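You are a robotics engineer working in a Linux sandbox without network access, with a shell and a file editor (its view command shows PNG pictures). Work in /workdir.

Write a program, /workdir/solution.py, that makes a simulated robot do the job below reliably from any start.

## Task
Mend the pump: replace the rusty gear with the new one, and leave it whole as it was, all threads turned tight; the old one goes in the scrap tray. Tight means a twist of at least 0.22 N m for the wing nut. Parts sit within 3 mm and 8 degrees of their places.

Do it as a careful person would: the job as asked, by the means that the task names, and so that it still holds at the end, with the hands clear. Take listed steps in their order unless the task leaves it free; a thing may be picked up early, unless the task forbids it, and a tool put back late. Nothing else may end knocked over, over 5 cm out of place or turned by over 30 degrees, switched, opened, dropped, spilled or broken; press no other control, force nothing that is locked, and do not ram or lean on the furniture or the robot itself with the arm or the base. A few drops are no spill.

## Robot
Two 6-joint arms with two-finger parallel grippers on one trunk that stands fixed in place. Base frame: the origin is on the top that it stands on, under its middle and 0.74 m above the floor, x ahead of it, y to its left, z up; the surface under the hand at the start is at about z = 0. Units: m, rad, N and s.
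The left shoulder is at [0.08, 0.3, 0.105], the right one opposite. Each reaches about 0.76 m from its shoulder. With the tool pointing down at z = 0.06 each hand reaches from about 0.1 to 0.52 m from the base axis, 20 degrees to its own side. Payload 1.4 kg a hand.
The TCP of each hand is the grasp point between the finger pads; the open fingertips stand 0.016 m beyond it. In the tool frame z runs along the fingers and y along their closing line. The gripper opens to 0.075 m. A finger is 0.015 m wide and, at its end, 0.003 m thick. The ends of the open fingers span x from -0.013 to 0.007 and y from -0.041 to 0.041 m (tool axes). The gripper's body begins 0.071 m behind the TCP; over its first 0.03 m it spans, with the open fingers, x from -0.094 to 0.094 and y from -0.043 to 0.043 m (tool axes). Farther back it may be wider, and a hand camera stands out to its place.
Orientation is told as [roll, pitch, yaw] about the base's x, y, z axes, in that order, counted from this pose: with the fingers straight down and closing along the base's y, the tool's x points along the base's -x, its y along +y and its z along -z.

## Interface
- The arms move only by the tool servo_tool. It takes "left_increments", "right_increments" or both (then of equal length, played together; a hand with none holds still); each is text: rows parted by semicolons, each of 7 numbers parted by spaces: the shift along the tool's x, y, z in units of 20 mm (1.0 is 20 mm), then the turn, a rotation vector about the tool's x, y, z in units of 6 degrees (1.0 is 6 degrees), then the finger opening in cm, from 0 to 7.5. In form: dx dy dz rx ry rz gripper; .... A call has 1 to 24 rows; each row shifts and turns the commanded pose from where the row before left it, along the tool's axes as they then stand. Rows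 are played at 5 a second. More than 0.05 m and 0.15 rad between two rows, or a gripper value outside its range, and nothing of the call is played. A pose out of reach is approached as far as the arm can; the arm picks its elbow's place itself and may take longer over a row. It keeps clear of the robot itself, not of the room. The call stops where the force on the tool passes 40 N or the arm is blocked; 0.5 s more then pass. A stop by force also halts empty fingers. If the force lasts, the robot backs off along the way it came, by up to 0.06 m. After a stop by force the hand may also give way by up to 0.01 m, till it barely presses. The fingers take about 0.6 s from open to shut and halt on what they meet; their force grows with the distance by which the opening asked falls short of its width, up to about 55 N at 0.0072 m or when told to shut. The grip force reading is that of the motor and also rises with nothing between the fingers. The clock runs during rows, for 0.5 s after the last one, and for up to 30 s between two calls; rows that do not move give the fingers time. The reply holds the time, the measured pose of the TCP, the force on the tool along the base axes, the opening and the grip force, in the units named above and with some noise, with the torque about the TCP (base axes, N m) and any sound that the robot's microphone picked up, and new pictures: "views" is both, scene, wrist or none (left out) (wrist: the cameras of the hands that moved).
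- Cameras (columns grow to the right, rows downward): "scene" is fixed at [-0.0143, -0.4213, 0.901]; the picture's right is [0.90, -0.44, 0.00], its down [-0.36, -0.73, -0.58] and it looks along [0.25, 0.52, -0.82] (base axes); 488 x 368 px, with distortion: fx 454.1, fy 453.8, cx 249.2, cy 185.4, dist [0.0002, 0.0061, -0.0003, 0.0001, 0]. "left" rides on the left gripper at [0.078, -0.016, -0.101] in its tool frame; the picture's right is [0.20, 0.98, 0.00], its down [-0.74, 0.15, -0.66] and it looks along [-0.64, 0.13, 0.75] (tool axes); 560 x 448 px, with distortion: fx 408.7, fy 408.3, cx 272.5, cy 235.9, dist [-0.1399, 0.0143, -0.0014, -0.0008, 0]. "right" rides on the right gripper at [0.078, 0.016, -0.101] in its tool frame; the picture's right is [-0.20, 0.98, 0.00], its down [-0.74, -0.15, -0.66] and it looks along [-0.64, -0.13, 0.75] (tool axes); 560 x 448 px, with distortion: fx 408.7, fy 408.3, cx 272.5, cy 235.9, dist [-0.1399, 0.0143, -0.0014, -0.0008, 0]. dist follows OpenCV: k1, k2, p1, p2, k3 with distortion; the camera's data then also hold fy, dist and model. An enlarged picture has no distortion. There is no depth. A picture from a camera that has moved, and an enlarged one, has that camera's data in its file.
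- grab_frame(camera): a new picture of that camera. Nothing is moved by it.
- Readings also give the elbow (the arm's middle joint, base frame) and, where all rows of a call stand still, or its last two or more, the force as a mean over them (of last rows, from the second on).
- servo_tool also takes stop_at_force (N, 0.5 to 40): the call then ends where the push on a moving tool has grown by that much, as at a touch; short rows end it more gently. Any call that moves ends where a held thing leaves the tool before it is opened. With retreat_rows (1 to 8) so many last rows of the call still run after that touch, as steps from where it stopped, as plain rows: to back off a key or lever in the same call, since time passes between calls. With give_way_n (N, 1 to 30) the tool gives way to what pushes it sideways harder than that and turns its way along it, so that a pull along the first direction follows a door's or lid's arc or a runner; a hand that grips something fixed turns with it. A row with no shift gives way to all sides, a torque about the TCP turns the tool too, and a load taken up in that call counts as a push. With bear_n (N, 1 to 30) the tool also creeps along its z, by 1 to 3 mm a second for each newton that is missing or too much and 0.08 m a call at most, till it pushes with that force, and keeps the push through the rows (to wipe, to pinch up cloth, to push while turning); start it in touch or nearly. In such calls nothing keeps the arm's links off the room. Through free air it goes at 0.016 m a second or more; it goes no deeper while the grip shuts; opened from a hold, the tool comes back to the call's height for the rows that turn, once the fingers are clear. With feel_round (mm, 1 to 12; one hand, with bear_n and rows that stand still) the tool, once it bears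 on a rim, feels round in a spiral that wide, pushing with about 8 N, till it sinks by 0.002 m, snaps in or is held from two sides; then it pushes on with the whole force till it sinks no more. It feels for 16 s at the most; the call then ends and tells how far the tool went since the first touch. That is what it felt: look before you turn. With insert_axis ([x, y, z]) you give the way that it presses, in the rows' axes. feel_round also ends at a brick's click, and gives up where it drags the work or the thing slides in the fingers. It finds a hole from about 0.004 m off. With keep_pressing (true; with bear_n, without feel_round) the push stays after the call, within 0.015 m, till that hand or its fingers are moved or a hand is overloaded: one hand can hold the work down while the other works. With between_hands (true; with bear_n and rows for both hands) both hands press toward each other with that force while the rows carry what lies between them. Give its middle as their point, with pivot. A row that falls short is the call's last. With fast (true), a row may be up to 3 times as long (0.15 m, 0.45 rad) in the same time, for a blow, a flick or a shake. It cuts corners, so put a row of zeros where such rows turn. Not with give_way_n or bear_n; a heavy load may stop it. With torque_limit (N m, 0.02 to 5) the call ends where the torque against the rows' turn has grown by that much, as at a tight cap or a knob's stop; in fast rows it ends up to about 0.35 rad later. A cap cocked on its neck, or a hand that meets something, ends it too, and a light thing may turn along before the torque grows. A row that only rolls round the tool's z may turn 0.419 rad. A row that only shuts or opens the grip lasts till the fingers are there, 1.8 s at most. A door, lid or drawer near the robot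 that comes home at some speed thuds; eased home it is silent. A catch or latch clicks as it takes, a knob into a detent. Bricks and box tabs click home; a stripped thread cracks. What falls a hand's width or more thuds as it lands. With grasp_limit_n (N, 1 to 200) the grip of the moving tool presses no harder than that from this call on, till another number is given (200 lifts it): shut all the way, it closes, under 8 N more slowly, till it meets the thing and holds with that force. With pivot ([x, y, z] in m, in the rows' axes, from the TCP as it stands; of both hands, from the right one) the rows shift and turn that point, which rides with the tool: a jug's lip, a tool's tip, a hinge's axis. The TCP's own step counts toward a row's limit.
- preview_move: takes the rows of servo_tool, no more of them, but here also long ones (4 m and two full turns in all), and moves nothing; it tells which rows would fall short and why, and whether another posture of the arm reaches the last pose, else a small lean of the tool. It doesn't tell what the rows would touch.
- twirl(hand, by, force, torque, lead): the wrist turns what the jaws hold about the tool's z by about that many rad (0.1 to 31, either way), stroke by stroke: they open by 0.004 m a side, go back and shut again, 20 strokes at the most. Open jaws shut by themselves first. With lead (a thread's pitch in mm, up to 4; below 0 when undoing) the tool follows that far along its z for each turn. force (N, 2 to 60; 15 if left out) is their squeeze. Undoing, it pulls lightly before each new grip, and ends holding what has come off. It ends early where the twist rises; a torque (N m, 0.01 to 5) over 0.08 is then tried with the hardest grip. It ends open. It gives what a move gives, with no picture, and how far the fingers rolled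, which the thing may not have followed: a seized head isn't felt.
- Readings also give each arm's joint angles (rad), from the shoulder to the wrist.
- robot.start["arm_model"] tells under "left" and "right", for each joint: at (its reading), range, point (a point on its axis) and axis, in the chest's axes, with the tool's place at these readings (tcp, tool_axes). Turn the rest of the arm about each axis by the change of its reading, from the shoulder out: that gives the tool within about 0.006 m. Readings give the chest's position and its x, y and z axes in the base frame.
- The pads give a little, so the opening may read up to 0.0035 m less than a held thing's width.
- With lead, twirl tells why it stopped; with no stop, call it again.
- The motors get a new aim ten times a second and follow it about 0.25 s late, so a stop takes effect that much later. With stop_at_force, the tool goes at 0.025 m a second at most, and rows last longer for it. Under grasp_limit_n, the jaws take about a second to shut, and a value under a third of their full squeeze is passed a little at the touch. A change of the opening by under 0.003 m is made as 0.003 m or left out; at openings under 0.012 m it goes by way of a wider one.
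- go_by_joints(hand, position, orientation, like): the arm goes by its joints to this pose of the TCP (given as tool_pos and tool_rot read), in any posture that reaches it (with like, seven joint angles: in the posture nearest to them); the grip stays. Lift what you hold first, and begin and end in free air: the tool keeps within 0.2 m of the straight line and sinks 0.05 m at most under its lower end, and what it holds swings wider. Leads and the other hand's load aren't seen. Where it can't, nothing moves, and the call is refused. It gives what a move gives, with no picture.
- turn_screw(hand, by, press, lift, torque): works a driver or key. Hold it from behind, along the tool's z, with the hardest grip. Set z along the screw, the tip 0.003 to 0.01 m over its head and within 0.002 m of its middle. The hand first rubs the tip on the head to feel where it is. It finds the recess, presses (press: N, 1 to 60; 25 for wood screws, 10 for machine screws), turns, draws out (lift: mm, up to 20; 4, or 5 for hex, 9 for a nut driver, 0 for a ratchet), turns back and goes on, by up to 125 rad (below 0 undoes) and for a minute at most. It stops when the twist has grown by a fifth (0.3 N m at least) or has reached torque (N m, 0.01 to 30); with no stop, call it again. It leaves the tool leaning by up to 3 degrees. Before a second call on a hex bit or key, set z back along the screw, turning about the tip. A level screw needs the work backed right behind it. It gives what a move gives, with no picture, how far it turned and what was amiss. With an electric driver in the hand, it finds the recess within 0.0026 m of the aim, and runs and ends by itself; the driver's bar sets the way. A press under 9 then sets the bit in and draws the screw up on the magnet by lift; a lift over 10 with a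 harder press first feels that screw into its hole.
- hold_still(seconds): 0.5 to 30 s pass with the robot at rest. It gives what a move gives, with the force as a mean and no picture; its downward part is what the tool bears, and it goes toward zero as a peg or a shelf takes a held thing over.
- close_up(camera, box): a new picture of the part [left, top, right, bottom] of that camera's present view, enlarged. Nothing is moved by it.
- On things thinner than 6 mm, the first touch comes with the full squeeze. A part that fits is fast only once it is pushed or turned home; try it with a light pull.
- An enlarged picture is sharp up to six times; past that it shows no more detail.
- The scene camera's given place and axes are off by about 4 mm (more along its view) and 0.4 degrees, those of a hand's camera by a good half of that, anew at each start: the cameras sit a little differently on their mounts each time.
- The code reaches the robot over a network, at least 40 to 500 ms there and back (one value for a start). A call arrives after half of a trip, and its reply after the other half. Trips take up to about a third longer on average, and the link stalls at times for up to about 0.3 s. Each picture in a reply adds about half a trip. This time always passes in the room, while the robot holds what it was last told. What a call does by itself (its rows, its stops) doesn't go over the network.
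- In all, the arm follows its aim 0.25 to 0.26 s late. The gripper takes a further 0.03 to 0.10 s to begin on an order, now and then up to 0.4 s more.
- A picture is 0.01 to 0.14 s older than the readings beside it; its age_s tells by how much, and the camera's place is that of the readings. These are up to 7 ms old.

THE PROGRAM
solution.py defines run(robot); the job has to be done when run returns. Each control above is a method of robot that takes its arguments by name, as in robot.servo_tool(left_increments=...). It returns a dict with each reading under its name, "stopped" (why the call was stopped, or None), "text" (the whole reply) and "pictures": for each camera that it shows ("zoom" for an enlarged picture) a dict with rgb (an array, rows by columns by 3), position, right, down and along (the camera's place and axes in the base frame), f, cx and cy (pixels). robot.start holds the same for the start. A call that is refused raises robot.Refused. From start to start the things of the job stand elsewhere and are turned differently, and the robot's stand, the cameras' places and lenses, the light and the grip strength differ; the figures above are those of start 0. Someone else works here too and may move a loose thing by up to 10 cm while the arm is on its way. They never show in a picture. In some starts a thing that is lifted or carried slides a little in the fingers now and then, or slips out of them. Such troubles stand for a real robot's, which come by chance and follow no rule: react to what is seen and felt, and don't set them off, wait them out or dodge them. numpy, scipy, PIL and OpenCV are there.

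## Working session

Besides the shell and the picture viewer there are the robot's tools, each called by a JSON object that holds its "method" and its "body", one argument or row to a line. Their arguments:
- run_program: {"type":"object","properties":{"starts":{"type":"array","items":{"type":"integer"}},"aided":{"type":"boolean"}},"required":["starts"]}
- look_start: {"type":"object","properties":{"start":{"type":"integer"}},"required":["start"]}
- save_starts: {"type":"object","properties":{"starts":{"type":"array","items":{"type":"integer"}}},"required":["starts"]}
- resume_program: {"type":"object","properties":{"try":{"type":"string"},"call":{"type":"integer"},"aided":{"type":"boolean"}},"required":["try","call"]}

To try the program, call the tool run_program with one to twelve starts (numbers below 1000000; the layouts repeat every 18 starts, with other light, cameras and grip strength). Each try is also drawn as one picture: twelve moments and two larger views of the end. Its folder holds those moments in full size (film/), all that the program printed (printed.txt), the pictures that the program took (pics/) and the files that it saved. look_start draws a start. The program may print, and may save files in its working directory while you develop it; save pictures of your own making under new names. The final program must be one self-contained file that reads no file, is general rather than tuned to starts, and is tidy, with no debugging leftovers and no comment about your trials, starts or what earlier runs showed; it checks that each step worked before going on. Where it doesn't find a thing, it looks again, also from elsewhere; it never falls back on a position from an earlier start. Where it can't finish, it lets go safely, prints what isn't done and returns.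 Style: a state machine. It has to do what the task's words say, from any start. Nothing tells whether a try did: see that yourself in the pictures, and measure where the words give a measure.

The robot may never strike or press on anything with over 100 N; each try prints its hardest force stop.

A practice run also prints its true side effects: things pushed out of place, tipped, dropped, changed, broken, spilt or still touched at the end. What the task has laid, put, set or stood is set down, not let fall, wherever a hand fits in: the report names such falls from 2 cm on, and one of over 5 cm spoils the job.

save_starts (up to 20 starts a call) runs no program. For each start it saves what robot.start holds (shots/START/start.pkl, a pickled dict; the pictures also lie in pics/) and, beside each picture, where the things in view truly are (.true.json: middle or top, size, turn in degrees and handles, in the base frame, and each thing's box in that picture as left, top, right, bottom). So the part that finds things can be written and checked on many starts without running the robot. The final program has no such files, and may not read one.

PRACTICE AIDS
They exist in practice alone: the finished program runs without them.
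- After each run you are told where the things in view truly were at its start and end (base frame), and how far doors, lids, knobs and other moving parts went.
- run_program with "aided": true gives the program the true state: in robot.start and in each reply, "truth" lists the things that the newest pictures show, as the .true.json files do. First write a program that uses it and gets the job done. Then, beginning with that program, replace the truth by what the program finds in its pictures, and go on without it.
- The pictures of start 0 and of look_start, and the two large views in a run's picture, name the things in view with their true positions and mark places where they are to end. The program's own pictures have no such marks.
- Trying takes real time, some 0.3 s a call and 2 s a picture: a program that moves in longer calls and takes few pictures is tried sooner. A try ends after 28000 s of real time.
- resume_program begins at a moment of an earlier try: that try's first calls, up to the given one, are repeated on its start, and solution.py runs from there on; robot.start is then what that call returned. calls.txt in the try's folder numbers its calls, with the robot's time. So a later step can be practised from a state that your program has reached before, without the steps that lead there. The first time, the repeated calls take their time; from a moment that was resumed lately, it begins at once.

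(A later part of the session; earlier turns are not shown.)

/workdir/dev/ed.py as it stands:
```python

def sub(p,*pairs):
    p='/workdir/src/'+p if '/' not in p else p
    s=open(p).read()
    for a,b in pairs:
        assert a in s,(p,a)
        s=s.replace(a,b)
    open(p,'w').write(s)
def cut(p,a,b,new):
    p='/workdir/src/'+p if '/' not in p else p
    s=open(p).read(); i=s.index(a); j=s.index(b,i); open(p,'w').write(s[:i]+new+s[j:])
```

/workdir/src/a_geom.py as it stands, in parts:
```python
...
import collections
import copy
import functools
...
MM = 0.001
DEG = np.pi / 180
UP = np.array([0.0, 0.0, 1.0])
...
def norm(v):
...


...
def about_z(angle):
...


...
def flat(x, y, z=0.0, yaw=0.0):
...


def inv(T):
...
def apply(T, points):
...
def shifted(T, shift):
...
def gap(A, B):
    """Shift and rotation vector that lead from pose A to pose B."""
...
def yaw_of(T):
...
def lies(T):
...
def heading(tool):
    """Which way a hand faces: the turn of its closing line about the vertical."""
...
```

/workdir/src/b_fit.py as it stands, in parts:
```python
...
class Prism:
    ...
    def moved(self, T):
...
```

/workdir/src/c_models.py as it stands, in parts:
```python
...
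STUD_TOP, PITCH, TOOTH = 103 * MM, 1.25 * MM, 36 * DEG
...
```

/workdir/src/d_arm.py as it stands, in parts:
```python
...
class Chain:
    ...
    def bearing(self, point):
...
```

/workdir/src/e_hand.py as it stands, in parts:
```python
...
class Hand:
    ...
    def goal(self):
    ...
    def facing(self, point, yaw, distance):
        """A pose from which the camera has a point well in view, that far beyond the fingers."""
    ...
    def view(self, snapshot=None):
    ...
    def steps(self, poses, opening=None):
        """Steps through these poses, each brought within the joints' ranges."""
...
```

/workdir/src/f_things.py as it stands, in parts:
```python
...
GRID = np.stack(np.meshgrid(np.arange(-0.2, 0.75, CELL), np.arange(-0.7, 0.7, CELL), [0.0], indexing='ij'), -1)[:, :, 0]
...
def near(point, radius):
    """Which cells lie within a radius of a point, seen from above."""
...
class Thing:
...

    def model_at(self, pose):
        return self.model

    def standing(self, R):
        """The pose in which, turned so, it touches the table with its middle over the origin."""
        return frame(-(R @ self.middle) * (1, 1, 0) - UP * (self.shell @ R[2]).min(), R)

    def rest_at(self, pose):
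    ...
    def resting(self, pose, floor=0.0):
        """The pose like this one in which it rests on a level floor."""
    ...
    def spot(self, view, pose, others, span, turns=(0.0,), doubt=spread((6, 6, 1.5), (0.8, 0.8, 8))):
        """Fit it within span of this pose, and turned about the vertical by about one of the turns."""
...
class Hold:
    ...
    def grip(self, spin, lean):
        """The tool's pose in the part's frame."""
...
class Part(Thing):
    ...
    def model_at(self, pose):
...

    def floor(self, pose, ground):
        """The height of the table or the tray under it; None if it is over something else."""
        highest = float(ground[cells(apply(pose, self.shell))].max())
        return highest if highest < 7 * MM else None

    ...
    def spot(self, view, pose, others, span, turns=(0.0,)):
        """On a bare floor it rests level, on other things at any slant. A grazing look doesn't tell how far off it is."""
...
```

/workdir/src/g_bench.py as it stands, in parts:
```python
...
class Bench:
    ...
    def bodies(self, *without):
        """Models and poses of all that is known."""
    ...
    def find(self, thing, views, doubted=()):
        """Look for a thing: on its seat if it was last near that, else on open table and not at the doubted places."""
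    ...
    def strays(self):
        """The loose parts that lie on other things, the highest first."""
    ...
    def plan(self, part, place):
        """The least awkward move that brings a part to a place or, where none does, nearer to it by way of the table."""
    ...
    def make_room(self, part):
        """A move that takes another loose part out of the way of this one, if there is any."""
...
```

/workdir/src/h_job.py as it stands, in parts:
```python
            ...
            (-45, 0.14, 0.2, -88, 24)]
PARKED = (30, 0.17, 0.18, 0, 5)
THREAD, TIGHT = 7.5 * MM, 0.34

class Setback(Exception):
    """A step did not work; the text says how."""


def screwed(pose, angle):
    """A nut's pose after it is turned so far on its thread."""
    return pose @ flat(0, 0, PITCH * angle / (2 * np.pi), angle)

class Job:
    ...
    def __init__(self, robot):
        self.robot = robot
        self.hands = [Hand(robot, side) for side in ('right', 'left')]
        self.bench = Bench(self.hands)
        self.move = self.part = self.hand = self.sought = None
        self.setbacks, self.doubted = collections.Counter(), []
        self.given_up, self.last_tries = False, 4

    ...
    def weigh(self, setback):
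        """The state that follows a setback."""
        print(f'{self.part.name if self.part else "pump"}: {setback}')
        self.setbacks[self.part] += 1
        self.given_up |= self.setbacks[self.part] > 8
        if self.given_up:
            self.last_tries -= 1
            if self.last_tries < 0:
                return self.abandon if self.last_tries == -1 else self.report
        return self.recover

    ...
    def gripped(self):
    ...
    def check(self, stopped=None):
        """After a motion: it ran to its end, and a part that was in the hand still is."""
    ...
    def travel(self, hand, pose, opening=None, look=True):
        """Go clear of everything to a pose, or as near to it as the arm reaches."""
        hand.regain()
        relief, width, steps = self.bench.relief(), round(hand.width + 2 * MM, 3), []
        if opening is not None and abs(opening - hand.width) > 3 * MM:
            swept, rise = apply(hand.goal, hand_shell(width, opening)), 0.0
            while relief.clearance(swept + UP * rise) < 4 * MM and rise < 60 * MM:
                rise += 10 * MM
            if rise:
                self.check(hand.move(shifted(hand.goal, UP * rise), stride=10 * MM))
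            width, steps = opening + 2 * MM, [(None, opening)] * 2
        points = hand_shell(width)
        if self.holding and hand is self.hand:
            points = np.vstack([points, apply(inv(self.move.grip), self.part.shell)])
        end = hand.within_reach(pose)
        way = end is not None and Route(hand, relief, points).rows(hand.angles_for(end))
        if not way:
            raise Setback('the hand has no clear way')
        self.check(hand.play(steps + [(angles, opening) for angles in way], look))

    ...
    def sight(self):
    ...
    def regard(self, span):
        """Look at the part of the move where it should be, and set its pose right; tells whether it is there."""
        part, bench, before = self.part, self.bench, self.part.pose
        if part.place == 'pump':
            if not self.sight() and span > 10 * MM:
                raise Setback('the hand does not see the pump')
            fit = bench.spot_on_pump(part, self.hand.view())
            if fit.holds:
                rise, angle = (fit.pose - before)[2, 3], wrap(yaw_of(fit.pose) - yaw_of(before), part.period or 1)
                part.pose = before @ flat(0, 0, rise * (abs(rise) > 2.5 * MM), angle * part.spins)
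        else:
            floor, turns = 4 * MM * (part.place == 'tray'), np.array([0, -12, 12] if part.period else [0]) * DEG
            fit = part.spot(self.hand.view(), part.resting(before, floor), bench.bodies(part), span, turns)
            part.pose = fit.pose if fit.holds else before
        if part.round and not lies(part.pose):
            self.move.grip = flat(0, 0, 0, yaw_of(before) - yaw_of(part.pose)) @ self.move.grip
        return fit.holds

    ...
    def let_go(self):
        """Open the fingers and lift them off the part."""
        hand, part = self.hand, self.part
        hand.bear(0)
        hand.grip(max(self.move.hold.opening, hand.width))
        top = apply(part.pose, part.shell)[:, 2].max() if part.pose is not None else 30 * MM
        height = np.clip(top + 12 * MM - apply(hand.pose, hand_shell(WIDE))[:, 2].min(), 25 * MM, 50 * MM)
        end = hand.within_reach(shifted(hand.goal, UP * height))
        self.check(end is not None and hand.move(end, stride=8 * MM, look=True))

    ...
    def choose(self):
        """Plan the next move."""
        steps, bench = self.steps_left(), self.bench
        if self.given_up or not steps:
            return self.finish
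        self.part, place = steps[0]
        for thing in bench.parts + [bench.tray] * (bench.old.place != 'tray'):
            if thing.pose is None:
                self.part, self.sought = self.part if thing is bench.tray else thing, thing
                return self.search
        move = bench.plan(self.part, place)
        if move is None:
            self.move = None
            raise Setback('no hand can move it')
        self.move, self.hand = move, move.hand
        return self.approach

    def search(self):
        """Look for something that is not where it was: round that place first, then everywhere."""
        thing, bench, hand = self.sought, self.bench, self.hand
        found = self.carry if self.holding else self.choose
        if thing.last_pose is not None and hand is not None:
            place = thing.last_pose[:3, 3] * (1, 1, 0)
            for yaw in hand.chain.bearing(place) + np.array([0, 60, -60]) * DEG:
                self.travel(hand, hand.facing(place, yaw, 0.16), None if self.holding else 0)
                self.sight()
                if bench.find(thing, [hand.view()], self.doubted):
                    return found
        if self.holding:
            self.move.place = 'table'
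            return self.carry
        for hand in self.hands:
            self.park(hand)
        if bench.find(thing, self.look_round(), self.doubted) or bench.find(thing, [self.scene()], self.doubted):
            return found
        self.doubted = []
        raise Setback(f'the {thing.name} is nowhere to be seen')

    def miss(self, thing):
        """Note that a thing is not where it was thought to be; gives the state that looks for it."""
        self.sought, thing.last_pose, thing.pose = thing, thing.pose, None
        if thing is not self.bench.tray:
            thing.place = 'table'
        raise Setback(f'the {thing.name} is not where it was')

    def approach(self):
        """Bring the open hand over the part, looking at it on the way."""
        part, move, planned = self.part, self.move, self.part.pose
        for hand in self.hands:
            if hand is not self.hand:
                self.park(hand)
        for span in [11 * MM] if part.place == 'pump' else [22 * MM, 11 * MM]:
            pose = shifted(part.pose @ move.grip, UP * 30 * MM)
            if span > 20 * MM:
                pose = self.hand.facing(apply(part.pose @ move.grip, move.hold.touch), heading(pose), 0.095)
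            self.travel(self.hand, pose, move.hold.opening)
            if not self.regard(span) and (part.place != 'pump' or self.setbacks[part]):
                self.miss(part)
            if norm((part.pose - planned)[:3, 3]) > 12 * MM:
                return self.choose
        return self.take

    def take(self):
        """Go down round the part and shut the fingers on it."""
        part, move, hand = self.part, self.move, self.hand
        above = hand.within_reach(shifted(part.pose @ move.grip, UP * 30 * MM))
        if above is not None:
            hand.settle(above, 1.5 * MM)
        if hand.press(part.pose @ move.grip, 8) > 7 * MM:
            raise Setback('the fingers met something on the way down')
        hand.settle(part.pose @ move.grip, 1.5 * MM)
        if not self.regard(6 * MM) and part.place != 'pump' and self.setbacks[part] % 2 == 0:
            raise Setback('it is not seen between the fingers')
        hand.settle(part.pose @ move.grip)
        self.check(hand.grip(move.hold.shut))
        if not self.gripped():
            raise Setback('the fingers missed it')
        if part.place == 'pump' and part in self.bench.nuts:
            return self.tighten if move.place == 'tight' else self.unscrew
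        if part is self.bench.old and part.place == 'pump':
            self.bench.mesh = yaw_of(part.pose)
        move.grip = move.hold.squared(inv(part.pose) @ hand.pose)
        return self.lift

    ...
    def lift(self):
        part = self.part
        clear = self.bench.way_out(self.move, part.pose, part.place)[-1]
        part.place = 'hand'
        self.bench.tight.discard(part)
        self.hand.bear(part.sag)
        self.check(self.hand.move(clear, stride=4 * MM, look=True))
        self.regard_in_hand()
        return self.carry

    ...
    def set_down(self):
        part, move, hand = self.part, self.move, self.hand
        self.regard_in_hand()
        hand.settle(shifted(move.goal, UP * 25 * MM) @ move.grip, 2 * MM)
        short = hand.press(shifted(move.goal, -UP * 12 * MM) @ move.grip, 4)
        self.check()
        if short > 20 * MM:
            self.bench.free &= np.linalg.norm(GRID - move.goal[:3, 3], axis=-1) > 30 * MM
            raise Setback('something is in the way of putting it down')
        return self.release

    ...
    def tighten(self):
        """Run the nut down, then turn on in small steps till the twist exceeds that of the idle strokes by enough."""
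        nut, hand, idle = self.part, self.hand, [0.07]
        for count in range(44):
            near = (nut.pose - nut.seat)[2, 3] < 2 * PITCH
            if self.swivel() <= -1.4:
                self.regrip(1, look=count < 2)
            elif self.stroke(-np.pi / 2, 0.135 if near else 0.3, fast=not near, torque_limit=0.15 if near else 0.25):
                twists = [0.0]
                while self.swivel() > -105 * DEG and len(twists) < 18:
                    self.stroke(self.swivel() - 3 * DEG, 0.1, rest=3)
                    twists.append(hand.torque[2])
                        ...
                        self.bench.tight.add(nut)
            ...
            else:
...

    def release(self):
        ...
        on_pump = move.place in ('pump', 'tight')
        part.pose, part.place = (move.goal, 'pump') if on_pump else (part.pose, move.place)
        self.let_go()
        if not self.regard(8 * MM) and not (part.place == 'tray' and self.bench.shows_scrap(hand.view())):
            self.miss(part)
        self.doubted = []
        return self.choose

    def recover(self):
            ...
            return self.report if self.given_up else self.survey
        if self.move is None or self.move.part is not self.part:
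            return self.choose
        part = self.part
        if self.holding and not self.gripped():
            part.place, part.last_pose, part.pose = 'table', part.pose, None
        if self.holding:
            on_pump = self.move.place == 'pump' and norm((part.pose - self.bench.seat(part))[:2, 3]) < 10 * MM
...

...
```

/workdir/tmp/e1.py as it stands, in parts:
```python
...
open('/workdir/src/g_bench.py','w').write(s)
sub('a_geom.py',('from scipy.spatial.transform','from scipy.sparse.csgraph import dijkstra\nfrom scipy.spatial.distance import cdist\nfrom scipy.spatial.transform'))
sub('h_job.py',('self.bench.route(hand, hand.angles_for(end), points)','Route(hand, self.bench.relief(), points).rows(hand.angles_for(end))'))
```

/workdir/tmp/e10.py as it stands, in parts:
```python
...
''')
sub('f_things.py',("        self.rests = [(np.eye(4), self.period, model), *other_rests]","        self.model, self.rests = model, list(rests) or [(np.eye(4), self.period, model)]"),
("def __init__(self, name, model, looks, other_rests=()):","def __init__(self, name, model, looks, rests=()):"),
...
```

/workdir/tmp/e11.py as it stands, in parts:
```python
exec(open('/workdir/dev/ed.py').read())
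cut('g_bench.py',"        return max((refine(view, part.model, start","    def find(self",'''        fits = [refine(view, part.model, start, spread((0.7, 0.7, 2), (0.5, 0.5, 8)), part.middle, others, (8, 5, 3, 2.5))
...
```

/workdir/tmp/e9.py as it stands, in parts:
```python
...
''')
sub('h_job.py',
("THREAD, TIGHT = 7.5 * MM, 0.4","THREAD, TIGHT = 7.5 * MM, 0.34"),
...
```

```bash
cd /workdir && python3 - <<'EOF'
exec(open('dev/ed.py').read())
sub('h_job.py',
('''class Setback(Exception):
    """A step did not work; the text says how."""
''','''class Setback(Exception):
    """A step did not work; the text says how."""


class NoWay(Setback):
    """A hand can't get to a pose, and has not moved."""
'''),
("raise Setback('the hand has no clear way')","raise NoWay('the hand has no clear way')"),
("PARKED = (30","SEARCHES = [[(0, 0), (0, 60), (0, -60)], [(0.09, 100), (0.09, -100), (-0.1, 0)]]\nPARKED = (30"),
('''        self.setbacks, self.doubted = collections.Counter(), []
''','''        self.setbacks, self.in_a_row, self.doubted = collections.Counter(), 0, []
'''),
('''        self.given_up |= self.setbacks[self.part] > 8
''','''        self.in_a_row += 1
        self.given_up |= self.in_a_row > 9 or self.setbacks[self.part] > 15
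'''),
('''            floor, turns = 4 * MM * (part.place == 'tray'), np.array([0, -12, 12] if part.period else [0]) * DEG
            fit = part.spot(self.hand.view(), part.resting(before, floor), bench.bodies(part), span, turns)
''','''            turns = [0] + [-12, 12] * bool(part.period or lies(before)) + [180] * (part is bench.cover)
            fit = part.spot(self.hand.view(), before, bench.bodies(part), span, np.multiply(turns, DEG))
'''),
('''            self.move.grip = flat(0, 0, 0, yaw_of(before) - yaw_of(part.pose)) @ self.move.grip
''','''            self.move.grip = flat(0, 0, 0, yaw_of(inv(part.pose) @ before)) @ self.move.grip
'''),
('25 * MM, 50 * MM)','25 * MM, 95 * MM)'),
('''        move = bench.plan(self.part, place)
        if move is None:
            self.move = None
            raise Setback('no hand can move it')
        self.move, self.hand = move, move.hand
        return self.approach
''','''        errands = [(part, place if part is self.part else 'table') for part in bench.strays()] + steps[:1]
        move = next(filter(None, itertools.starmap(bench.plan, errands)), None) or bench.make_room(self.part)
        if move is None:
            self.move = None
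            raise Setback('no hand can move it')
        self.move, self.part, self.hand = move, move.part, move.hand
        return self.approach
'''),
('''            for yaw in hand.chain.bearing(place) + np.array([0, 60, -60]) * DEG:
                self.travel(hand, hand.facing(place, yaw, 0.16), None if self.holding else 0)
                self.sight()
                if bench.find(thing, [hand.view()], self.doubted):
                    return found
''','''            bearing = hand.chain.bearing(place)
            for looks in SEARCHES:
                views = []
                for beyond, yaw in looks:
                    with contextlib.suppress(NoWay):
                        pose = hand.facing(place + about_z(bearing) @ (beyond, 0, 0), bearing + yaw * DEG, 0.16)
                        self.travel(hand, pose, None if self.holding else 0)
                        self.sight()
                        views.append(hand.view())
                if views and bench.find(thing, views, self.doubted):
                    return found
'''),
('''        self.sought, thing.last_pose, thing.pose = thing, thing.pose, None
        if thing is not self.bench.tray:
            thing.place = 'table'
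''','''        thing.lose()
'''),
('''"""Note that a thing is not where it was thought to be; gives the state that looks for it."""''','''"""Note that a thing is not where it was thought to be."""'''),
('''                pose = self.hand.facing(apply(part.pose @ move.grip, move.hold.touch), heading(pose), 0.095)
''','''                touch = apply(part.pose @ move.grip, move.hold.touch)
                pose = self.hand.facing(touch, heading(pose), max(apply(part.pose, part.shell)[:, 2].max() - touch[2] + 0.05, 0.095))
'''),
('''            if norm((part.pose - planned)[:3, 3]) > 12 * MM:
                return self.choose
''','''            if norm((part.pose - planned)[:3, 3]) > 12 * MM or (not part.round and norm(gap(planned, part.pose)[3:]) > 1):
                return self.choose
'''),
('''part.place != 'pump' and self.setbacks[part] % 2 == 0:''','''part.place != 'pump' and not self.in_a_row and not lies(part.pose):'''),
('''        self.check(hand.grip(move.hold.shut))
''','''        if move.hold.sink:
            hand.move(shifted(hand.goal, -UP * move.hold.sink), stride=2 * MM)
        self.check(hand.grip(move.hold.shut))
'''),
('''            self.bench.free &= np.linalg.norm(GRID - move.goal[:3, 3], axis=-1) > 30 * MM
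''','''            self.bench.free &= ~near(move.goal[:3, 3], 30 * MM)
'''),
('''(move.goal, 'pump') if on_pump else (part.pose, move.place)
        self.let_go()
        if not self.regard(8 * MM) and''','''(move.goal, 'pump') if on_pump else (part.resting(part.pose), move.place)
        self.let_go()
        if not self.regard(10 * MM) and'''),
('''        self.doubted = []
        return self.choose
''','''        self.in_a_row, self.doubted = 0, []
        return self.choose
'''),
("near = (nut.pose - nut.seat)[2, 3] < 2 * PITCH","close = (nut.pose - nut.seat)[2, 3] < 2 * PITCH"),
("0.135 if near else 0.3, fast=not near, torque_limit=0.15 if near else 0.25","0.135 if close else 0.3, fast=not close, torque_limit=0.15 if close else 0.25"),
('''        if self.move is None or self.move.part is not self.part:
            return self.choose
        part = self.part
        if self.holding and not self.gripped():
            part.place, part.last_pose, part.pose = 'table', part.pose, None
''','''        part = self.part
        if self.holding and not self.gripped():
            part.lose()
'''),
('''        self.let_go()
        return self.choose

    def abandon''','''        if self.move is not None and self.move.part is part:
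            self.let_go()
        if part.place == 'table' and part.pose is not None and self.in_a_row > 1:
            self.doubted += [part.pose[:3, 3]] * (self.in_a_row % 4 == 0)
            part.lose()
        return self.choose

    def abandon'''))
sub('a_geom.py',('import copy','import contextlib\nimport copy'))
sub('f_things.py',
('''    def model_at(self, pose):
        return self.model

''','''    def model_at(self, pose):
        return self.model

    def lose(self):
        self.last_pose, self.pose = self.pose, None

'''),
('''    def floor(self, pose, ground):''','''    def lose(self):
        super().lose()
        self.place = 'table'

    def floor(self, pose, ground):'''))
EOF
cat /tmp/bash_jobs.1000/274a1e51bafa/stdout
```

```text
good 54 of 83 max time 45
13 101 rusty g t62 vis3 z21: err [-10  -6  10] tilt 60 t 17s
19 102 rusty g t38 vis2 z65: err [ -85 -165  -44] tilt 61 t 45s
27 103 rusty g t90 vis2 NONE
75 109 rusty g t90 vis1 z18: err [-2  1  0] tilt 114 t 35s
44 105 new gea t0 vis1 z88: err [ -3 -15 -16] tilt 144 t 7s
52 106 new gea t90 vis3 z61: err [0 2 5] tilt 73 t 15s
76 109 new gea t96 vis2 NONE
89 112 new gea t90 vis1 z-722: err [376 890 793] tilt 72 t 35s
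26 103 wear pl t1 vis3 z60: err [-14 -30 -47] tilt 9 t 12s
42 105 wear pl t8 vis3 z9: err [ 2  0 -2] tilt 26 t 3s
58 107 wear pl t163 vis1 z24: err [ 239 -221  -16] tilt 1 t 9s
74 109 wear pl t180 vis2 z4: err [1 3 5] tilt 1 t 4s
82 111 wear pl t56 vis2 NONE
25 103 cover t90 vis2 z28: err [-2  2  6] tilt 91 t 11s
65 108 cover t160 vis2 NONE
3 100 washer t0 vis1 z89: err [-23 -22  12] tilt 66 t 14s
17 102 washer t0 vis3 z14: err [  12 -105   81] tilt 0 t 11s
31 104 washer t0 vis3 z14: err [-14 107  89] tilt 74 t 11s
47 106 washer t0 vis3 z14: err [-13 107  83] tilt 27 t 11s
63 108 washer t0 vis1 z89: err [23 77 14] tilt 17 t 15s
71 109 washer t90 vis3 z11: err [ 33 187  80] tilt 5 t 15s
85 112 washer t0 vis2 z89: err [14 80 14] tilt 17 t 5s
1 100 wing nu t118 vis1 z7: err [ 1 -1  1] tilt 90 t 5s
15 102 wing nu t0 vis3 z20: err [ 2  1 -4] tilt 126 t 6s
62 108 wing nu t0 vis1 z96: err [ 4  0 -3] tilt 90 t 21s
7 101 wing nu t0 vis2 z10: err [ 381 -126   -2] tilt 90 t 15s
45 106 wing nu t0 vis1 z10: err [-2 -2 -2] tilt 90 t 20s
53 107 wing nu t35 vis1 z13: err [-62  66  -5] tilt 90 t 25s
69 109 wing nu t0 vis1 z96: err [ 4  1 -3] tilt 101 t 33s
```

```bash
cd /workdir && cat /tmp/bash_jobs.1000/274a1e51bafa/stdout | tail -30; cat /tmp/bash_jobs.1000/274a1e51bafa/stderr | tail; wc -l src/*.py; ls dev tmp | head -150
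```

```text
good 54 of 83 max time 45
13 101 rusty g t62 vis3 z21: err [-10  -6  10] tilt 60 t 17s
19 102 rusty g t38 vis2 z65: err [ -85 -165  -44] tilt 61 t 45s
27 103 rusty g t90 vis2 NONE
75 109 rusty g t90 vis1 z18: err [-2  1  0] tilt 114 t 35s
44 105 new gea t0 vis1 z88: err [ -3 -15 -16] tilt 144 t 7s
52 106 new gea t90 vis3 z61: err [0 2 5] tilt 73 t 15s
76 109 new gea t96 vis2 NONE
89 112 new gea t90 vis1 z-722: err [376 890 793] tilt 72 t 35s
26 103 wear pl t1 vis3 z60: err [-14 -30 -47] tilt 9 t 12s
42 105 wear pl t8 vis3 z9: err [ 2  0 -2] tilt 26 t 3s
58 107 wear pl t163 vis1 z24: err [ 239 -221  -16] tilt 1 t 9s
74 109 wear pl t180 vis2 z4: err [1 3 5] tilt 1 t 4s
82 111 wear pl t56 vis2 NONE
25 103 cover t90 vis2 z28: err [-2  2  6] tilt 91 t 11s
65 108 cover t160 vis2 NONE
3 100 washer t0 vis1 z89: err [-23 -22  12] tilt 66 t 14s
17 102 washer t0 vis3 z14: err [  12 -105   81] tilt 0 t 11s
31 104 washer t0 vis3 z14: err [-14 107  89] tilt 74 t 11s
47 106 washer t0 vis3 z14: err [-13 107  83] tilt 27 t 11s
63 108 washer t0 vis1 z89: err [23 77 14] tilt 17 t 15s
71 109 washer t90 vis3 z11: err [ 33 187  80] tilt 5 t 15s
85 112 washer t0 vis2 z89: err [14 80 14] tilt 17 t 5s
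1 100 wing nu t118 vis1 z7: err [ 1 -1  1] tilt 90 t 5s
15 102 wing nu t0 vis3 z20: err [ 2  1 -4] tilt 126 t 6s
62 108 wing nu t0 vis1 z96: err [ 4  0 -3] tilt 90 t 21s
7 101 wing nu t0 vis2 z10: err [ 381 -126   -2] tilt 90 t 15s
45 106 wing nu t0 vis1 z10: err [-2 -2 -2] tilt 90 t 20s
53 107 wing nu t35 vis1 z13: err [-62  66  -5] tilt 90 t 25s
69 109 wing nu t0 vis1 z96: err [ 4  1 -3] tilt 101 t 33s

real	9m57.736s
user	18m59.490s
sys	0m3.309s
   119 src/a_geom.py
   269 src/b_fit.py
   148 src/c_models.py
    79 src/d_arm.py
   233 src/e_hand.py
   239 src/f_things.py
   380 src/g_bench.py
   552 src/h_job.py
  2019 total
dev:
base0.py
dbg.py
dv.py
e1.py
e2.py
e3.py
e4.py
e5.py
e6.py
e7.py
e8.py
e9.py
ed.py
hand0.py
hand1.py
kin0.py
lab1.py
lg.py
mk.sh
mont.py
sh.sh
vis0.py

tmp:
a.png
b.png
cc.py
cg.py
cn.py
cn2.py
cw.py
dr0.py
dr1.pkl
dr1.py
drops.pkl
e.py
e1.py
e10.py
e11.py
e2.py
e3.py
e4.py
e5.py
e6.py
e7.py
e8.py
e9.py
err.pkl
err.py
err2.py
err3.py
err4.py
f1.py
f2.py
ff.py
fing.py
fric.py
gd.pkl
gd.py
gr.py
gv.py
gv2.py
ih.py
ih0.pkl
ih1.pkl
ihs.py
l.txt
lf.py
lib13.py
m.py
m0.png
m1.png
m1.py
maps.pkl
o.py
o1.txt
o2.txt
op.py
ops.py
pl.py
pl2.py
pl3.py
prep.py
pump.py
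rt.py
rt2.py
s0.png
s1.png
s11.png
s13.png
s2.png
s3.png
s4.png
s5.png
s6.png
s7.png
s8.png
s9.png
sk.py
sv.py
sv2.py
sv36.pkl
sv38.pkl
sv39.pkl
sv41.pkl
sv42.pkl
sv44.pkl
sv45.pkl
sv48.pkl
sv49.pkl
sv50.pkl
sv51.pkl
sv53.pkl
v1.py
v2.py
v3.py
w.py
wv.py
z.py
```

```bash
cd /workdir && cat src/a_geom.py src/b_fit.py
```

```text
"""Mend the pump: strip it, swap the rusty gear for the new one, build it up and tighten the wing nuts.

The arms' readings are several millimetres and degrees off, so every step is measured in the hand's
camera: solid models of the pump, the parts and the fingers are fitted to the edges in its pictures.
"""
import collections
import contextlib
import copy
import functools
import itertools

import cv2
import numpy as np
from scipy.sparse.csgraph import dijkstra
from scipy.spatial.distance import cdist
from scipy.spatial.transform import Rotation

MM = 0.001
DEG = np.pi / 180
UP = np.array([0.0, 0.0, 1.0])
FINGERS_DOWN = np.diag([-1.0, 1.0, -1.0])


# ---------------------------------------------------------------- geometry

def unit(v):
    v = np.asarray(v, float)
    return v / (np.linalg.norm(v, axis=-1, keepdims=True) + 1e-12)


def norm(v):
    return float(np.linalg.norm(v))


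def wrap(angle, period=2 * np.pi):
    return (angle + period / 2) % period - period / 2


def turn(vector):
    """Rotation matrix of a rotation vector."""
    return cv2.Rodrigues(np.asarray(vector, float))[0]


def turn_vector(R):
    return Rotation.from_matrix(R).as_rotvec()


def about_z(angle):
    return turn(UP * angle)


def about_x(angle):
    return turn((angle, 0, 0))


def about_y(angle):
    return turn((0, angle, 0))


def swing(a, b):
    """The smallest rotation that takes direction a to direction b."""
    axis = np.cross(a, b)
    return turn(unit(axis) * np.arctan2(norm(axis), np.dot(a, b)))


def frame(position=(0, 0, 0), R=np.eye(3)):
    T = np.eye(4)
    T[:3, :3], T[:3, 3] = R, position
    return T


def flat(x, y, z=0.0, yaw=0.0):
    return frame((x, y, z), about_z(yaw))


def inv(T):
    return frame(-T[:3, :3].T @ T[:3, 3], T[:3, :3].T)


def apply(T, points):
    return np.asarray(points, float) @ T[:3, :3].T + T[:3, 3]


def shifted(T, shift):
    return frame(T[:3, 3] + shift, T[:3, :3])


def nudged(T, step, pivot):
    """T turned by step[3:] about the pivot and shifted by step[:3], all in the outer frame."""
    R = turn(step[3:])
    return frame(R @ (T[:3, 3] - pivot) + pivot + step[:3], R @ T[:3, :3])


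def gap(A, B):
    """Shift and rotation vector that lead from pose A to pose B."""
    return np.r_[B[:3, 3] - A[:3, 3], turn_vector(B[:3, :3] @ A[:3, :3].T)]


def blend(A, B, share):
    return nudged(A, gap(A, B) * share, A[:3, 3])


def yaw_of(T):
    return float(np.arctan2(T[1, 0], T[0, 0]))


def tilt_of(T):
    return float(np.arccos(np.clip(T[2, 2], -1, 1)))


def lies(T):
    return tilt_of(T) > 30 * DEG


def heading(tool):
    """Which way a hand faces: the turn of its closing line about the vertical."""
    return float(np.arctan2(-tool[0, 1], tool[1, 1]))


# ---------------------------------------------------------------- pictures and model fitting

class View:
    """One picture with its camera. pose is the camera's place as believed; hidden marks the robot's pixels."""

    def __init__(self, picture):
        self.rgb = np.ascontiguousarray(picture['rgb'])
        self.height, self.width = self.rgb.shape[:2]
        self.f = np.array([picture['f'], picture.get('fy', picture['f'])], float)
        self.centre = np.array([picture['cx'], picture['cy']], float) - 0.5
        self.dist = np.array(picture.get('dist', np.zeros(5)), float)
        u, _, v = np.linalg.svd(np.array([picture[k] for k in ('right', 'down', 'along')], float).T)
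        self.pose = frame(picture['position'], u @ v)
        self.hidden = np.zeros((self.height, self.width), bool)
        self.smoothed = {}

    def pixels(self, points):
        """Pixels of points that are given in the camera's own frame."""
        depth = np.maximum(points[..., 2], 1e-3)
        x, y = np.clip(points[..., 0] / depth, -1.3, 1.3), np.clip(points[..., 1] / depth, -1.3, 1.3)
        k1, k2, p1, p2, k3 = self.dist
        r = x * x + y * y
        bent = np.stack([x * k + 2 * p1 * x * y + p2 * (r + 2 * x * x),
                         y * k + p1 * (r + 2 * y * y) + 2 * p2 * x * y], -1)
        return bent * self.f + self.centre

    def project(self, points):
        return self.pixels(apply(inv(self.pose), points))

    def on_level(self, pixels, z):
        """Where the rays through these pixels meet the level plane at height z."""
        K = np.array([[self.f[0], 0, self.centre[0]], [0, self.f[1], self.centre[1]], [0, 0, 1]])
        xy = cv2.undistortPoints(np.asarray(pixels, float).reshape(-1, 1, 2), K, self.dist)[:, 0]
        rays = np.c_[xy, np.ones(len(xy))] @ self.pose[:3, :3].T
        return self.pose[:3, 3] + rays * ((z - self.pose[2, 3]) / np.minimum(rays[:, 2], -1e-3))[:, None]

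    def shows(self, pixels, margin=2):
        u, v = np.moveaxis(np.round(pixels).astype(int), -1, 0)
        inside = (u >= margin) & (v >= margin) & (u < self.width - margin) & (v < self.height - margin)
        return inside & ~self.hidden[np.clip(v, 0, self.height - 1), np.clip(u, 0, self.width - 1)]

    def sample(self, pixels, blur):
        if blur not in self.smoothed:
            self.smoothed[blur] = cv2.GaussianBlur(tone(self.rgb), (0, 0), blur)
        rows = np.asarray(pixels, np.float32).reshape(-1, pixels.shape[-2], 2)
        values = cv2.remap(self.smoothed[blur], rows, None, cv2.INTER_LINEAR, borderMode=cv2.BORDER_REPLICATE)
        return values.reshape(pixels.shape[:-1] + (3,))


def tone(rgb):
    """Brightness and two colour differences, on a log scale so that lighting and colour casts only add."""
    mix = np.array([[0.33, 0.9, 0.4], [0.34, -0.9, 0.4], [0.33, 0.0, -0.8]], np.float32)
    return np.log(np.asarray(rgb, np.float32) + 25) @ mix


class Prism:
    """A convex outline drawn out from z0 to z1 (or tapered to an upper one), with the colours of its top and sides.

    weight: how much its edges count. stress: how much brightness and colour count in telling them.
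    mirrors: its sides take on the colour of what is under it; the given one is that over the table.
    """

    def __init__(self, outline, z0, z1, top, side=None, upper=None, place=np.eye(4), weight=1.0, stress=(1, 1, 1),
                 mirrors=False, spacing=1.6 * MM):
        self.low, self.high = (apply(place, np.c_[corners, np.full(len(corners), z)])
                               for corners, z in ((outline, z0), (outline if upper is None else upper, z1)))
        sides, axis = np.roll(self.low, -1, 0) - self.low, place[:3, 2]
        self.normals = np.vstack([unit(np.cross(sides, self.high - self.low)), axis, -axis])
        self.offsets = (self.normals * np.vstack([self.low, self.high[0], self.low[0]])).sum(1)
        self.middle = (self.low.mean(0) + self.high.mean(0)) / 2
        self.radius = np.linalg.norm(np.vstack([self.low, self.high]) - self.middle, axis=1).max()
        self.tones = tone([top, top if side is None else side])
        self.weight, self.stress, self.mirrors, self.spacing = weight, stress, mirrors, spacing
        ends = np.r_[0, np.cumsum(np.linalg.norm(sides, axis=1))]
        count = max(int(ends[-1] / spacing), 8)
        steps = np.interp((np.arange(count) + 0.5) * ends[-1] / count, ends, np.arange(len(ends)))
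        self.rim_side, share = steps.astype(int), (steps % 1)[:, None]
        self.rims = [end[self.rim_side] * (1 - share) + np.roll(end, -1, 0)[self.rim_side] * share
                     for end in (self.high, self.low)]
        self.rim_ways = unit(sides)[self.rim_side]

    def moved(self, T):
        other = copy.copy(self)
        other.low, other.high, other.middle = apply(T, self.low), apply(T, self.high), apply(T, self.middle)
        other.rims, other.rim_ways = [apply(T, rim) for rim in self.rims], self.rim_ways @ T[:3, :3].T
        other.normals = self.normals @ T[:3, :3].T
        other.offsets = self.offsets + other.normals @ T[:3, 3]
        return other

    def clearance(self, points):
        """About how far each point lies outside; below 0 within."""
        return (points @ self.normals.T - self.offsets).max(-1)

    def edges(self, eye):
        """Points and directions of the edges that can show from the eye."""
        facing = self.normals @ eye > self.offsets
        points, ways = [], []
        for rim, end_faces in zip(self.rims, facing[-2:]):
            keep = facing[self.rim_side] | end_faces
            points.append(rim[keep])
            ways.append(self.rim_ways[keep])
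        for i in np.flatnonzero(facing[:-2] != np.roll(facing[:-2], 1)):
            way = self.high[i] - self.low[i]
            count = int(norm(way) / self.spacing)
            points.append(self.low[i] + np.outer((np.arange(count) + 0.5) / max(count, 1), way))
            ways.append(np.tile(unit(way), (count, 1)))
        return np.vstack(points), np.vstack(ways)

    def hit(self, eye, rays):
        """Distance along each unit ray to the prism (inf where it misses) and the face that is hit."""
        distance, face = np.full(len(rays), np.inf), np.zeros(len(rays), int)
        to_middle = self.middle - eye
        near = np.flatnonzero((rays @ to_middle) ** 2 > to_middle @ to_middle - self.radius ** 2)
        if len(near):
            slope = rays[near] @ self.normals.T
            t = (self.offsets - self.normals @ eye) / np.where(np.abs(slope) < 1e-12, 1e-12, slope)
            entries = np.where(slope < 0, t, -np.inf)
            enter, leave = entries.max(1), np.where(slope >= 0, t, np.inf).min(1)
            distance[near] = np.where((enter < leave) & (enter > 0), enter, np.inf)
            face[near] = entries.argmax(1)
        return distance, face


def cast(view, bodies, rays):
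    """For rays in the camera's frame: the distance and tone of what each meets, and which face of the last body."""
    distance, tones = np.full(len(rays), np.inf), np.tile(tone(TABLE), (len(rays), 1))
    for model, pose in bodies:
        camera, face, behind = inv(pose) @ view.pose, np.full(len(rays), -2), tones.copy()
        local = rays @ camera[:3, :3].T
        for number, prism in enumerate(model):
            t, struck = prism.hit(camera[:3, 3], local)
            nearer = np.flatnonzero(t < distance)
            if len(nearer):
                steep = (prism.normals @ pose[2, :3] < 0.75)[struck[nearer]].astype(int)
                distance[nearer], face[nearer], tones[nearer] = t[nearer], 2 * number + steep, prism.tones[steep]
                if prism.mirrors:
                    tones[nearer] += (behind[nearer] - tone(TABLE)) * steep[:, None]
    return distance, tones, face


class Outline:
    """The visible edges of a model in a view, each with the change of tone that is expected across it."""

    def __init__(self, view, model, pose, others=(), most=700, clip=True):
        self.view = view
        to_camera = inv(view.pose) @ pose
        eye = inv(to_camera)[:3, 3]
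        found = [prism.edges(eye) for prism in model]
        owner = np.concatenate([np.full(len(p), i) for i, (p, _) in enumerate(found)])
        points, ways = (np.vstack(x) for x in zip(*found))
        weight = np.array([prism.weight for prism in model])[owner]
        seen = apply(to_camera, points)
        keep = np.flatnonzero((weight > 0) & (seen[:, 2] > 0.02) & (view.shows(view.pixels(seen)) | (not clip)))
        if len(keep) > 2 * most:
            keep = keep[np.linspace(0, len(keep) - 1, 2 * most).astype(int)]
        owner, points, ways, weight, seen = owner[keep], points[keep], ways[keep], weight[keep], seen[keep]
        rays = unit(seen)
        across = unit(np.cross(rays, ways @ to_camera[:3, :3].T)) * 1.2 / view.f[0]
        sides = unit(np.vstack([rays - across, rays + across]))
        distance, tones, face = (np.stack(np.split(x, 2)) for x in cast(view, [*others, (model, pose)], sides))
        depth = np.linalg.norm(seen, axis=1)
        own, in_front = face // 2 == owner, distance < depth - 1.5 * MM - 4 * depth / view.f[0]
        keep = (face[0] != face[1]) & own.any(0) & (own | ~in_front).all(0)
        stress = np.array([prism.stress for prism in model])[owner]
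        change = (tones[1] - tones[0]) * stress
        strength = np.linalg.norm(change, axis=1)
        keep = np.flatnonzero(keep & (strength > 0.1))
        if len(keep) > most:
            keep = keep[np.linspace(0, len(keep) - 1, most).astype(int)]
        self.points, self.change, self.stress = points[keep], unit(change[keep]), stress[keep]; self.owner = owner[keep]
        self.weight = weight[keep] * np.clip(strength[keep] / 0.5, 0.4, 1)
        self.normals = unit(view.pixels(rays[keep] + across[keep]) - view.pixels(rays[keep]))

    def __len__(self):
        return len(self.points)

    def at(self, pose):
        return self.view.project(apply(pose, self.points))

    def response(self, pixels, blur):
        """How well the picture shows the expected edge at pixels (edges x tries x 2): -1 to 1."""
        step = self.normals[:, None] * max(blur, 1.0) * 1.2
        seen = (self.view.sample(pixels + step, blur) - self.view.sample(pixels - step, blur)) * self.stress[:, None]
        like = (seen * self.change[:, None]).sum(-1)
        return like / (np.linalg.norm(seen, axis=-1) + 0.2) * self.view.shows(pixels), like

    def scores(self, poses, blur):
        """Mean edge response for each of these poses, all near the one that the outline was made for."""
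        if not len(self):
            return np.zeros(len(poses))
        moves = inv(self.view.pose) @ np.asarray(poses)
        seen = np.einsum('kij,nj->nki', moves[:, :3, :3], self.points) + moves[:, :3, 3]
        return self.weight @ self.response(self.view.pixels(seen), blur)[0] / self.weight.sum()

    def matches(self, pose, reach):
        """For each edge the offset along its normal to the best edge in the picture, and a weight."""
        offsets = np.linspace(-reach, reach, 2 * min(int(2 * reach), 14) + 1)
        pixels = self.at(pose)[:, None] + offsets[None, :, None] * self.normals[:, None]
        quality, like = self.response(pixels, 0.8 if reach < 8 else 1.6)
        merit = np.maximum(quality, 0) * np.sqrt(np.maximum(like, 0))
        best = (merit * np.exp(-0.5 * (offsets / reach) ** 2)).argmax(1)
        rows, inner = np.arange(len(best)), np.clip(best, 1, len(offsets) - 2)
        a, b, c = like[rows, inner - 1], like[rows, inner], like[rows, inner + 1]
        fine = np.clip((a - c) / np.minimum(2 * (a - 2 * b + c), -1e-6), -1, 1)
        weight = np.clip(quality[rows, best] * 2 - 0.2, 0, 1) * (best == inner) * self.weight
        return offsets[inner] + fine * (offsets[1] - offsets[0]), weight


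class Fit:
    """A fitted pose with its mean edge response, its number of edge points and its covariance.

    holds: whether it bears out a thing that was expected there.
    """

    def __init__(self, pose, score, edges, information):
        self.pose, self.score, self.edges, self.doubt = pose, score, edges, np.linalg.inv(information)
        self.evidence = (score - 0.25) * edges
        self.holds = self.evidence > 0 and edges >= 30


def spread(shift, angle, axes=np.eye(3)):
    """A covariance of shift and turn from their standard errors (mm and degrees) along these axes."""
    scaled = np.kron(np.eye(2), axes) * np.r_[np.ones(3) * shift * MM, np.ones(3) * angle * DEG]
    return scaled @ scaled.T


def refine(view, model, pose, doubt, pivot=(0, 0, 0), others=(), reaches=(10, 6, 4, 2.5), prior=None):
    """Pull a model onto the picture's edges. doubt: the prior's covariance of shift and turn (base axes)."""
    prior = pose if prior is None else prior
    stiffness = np.linalg.inv(doubt)
    information, outline = stiffness, None
    for reach in reaches:
        outline = Outline(view, model, pose, others)
        if len(outline) < 8:
            return Fit(pose, 0.0, len(outline), stiffness)
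        offsets, trust = outline.matches(pose, reach)
        targets = outline.at(pose) + offsets[:, None] * outline.normals
        for _ in range(4):
            centre, here = apply(pose, pivot), outline.at(pose)
            miss = ((targets - here) * outline.normals).sum(1)
            slopes = np.stack([((outline.at(nudged(pose, step, centre)) - here) * outline.normals).sum(1)
                               for step in np.eye(6) * 1e-5], 1) / 1e-5
            weight = trust / (1 + (miss / (0.3 * reach)) ** 2) ** 2 / max(0.35 * reach, 2.0) ** 2
            information = slopes.T @ (slopes * weight[:, None]) + stiffness
            back = np.r_[apply(prior, pivot) - centre, gap(pose, prior)[3:]]
            pose = nudged(pose, np.linalg.solve(information, slopes.T @ (weight * miss) + stiffness @ back), centre)
    return Fit(pose, float(outline.scores([pose], 0.8)[0]), len(outline), information)


def slide(view, model, pose, span, others=(), pivot=(0, 0, 0), axes=None):
    """The best place for a model within span of its pose, sought across the line of sight or along two axes."""
    centre = apply(pose, pivot)
    sight = centre - view.pose[:3, 3]
    if axes is None:
        first = unit(np.cross(view.pose[:3, 1], sight))
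        axes = np.array([first, unit(np.cross(sight, first))])
    pixel = norm(sight) / view.f[0]
    step = max(span / 9, 1.5 * pixel)
    ticks = np.arange(-int(span / step), int(span / step) + 1) * step
    shifts = np.stack(np.meshgrid(ticks, ticks), -1).reshape(-1, 2) @ axes
    poses = np.tile(pose, (len(shifts), 1, 1))
    poses[:, :3, 3] += shifts
    blur = float(np.clip(np.round(0.7 * step / pixel), 1, 5))
    scores = Outline(view, model, pose, others, most=260, clip=False).scores(poses, blur)
    best = int(np.argmax(scores))
    return poses[best], float(scores[best])
```

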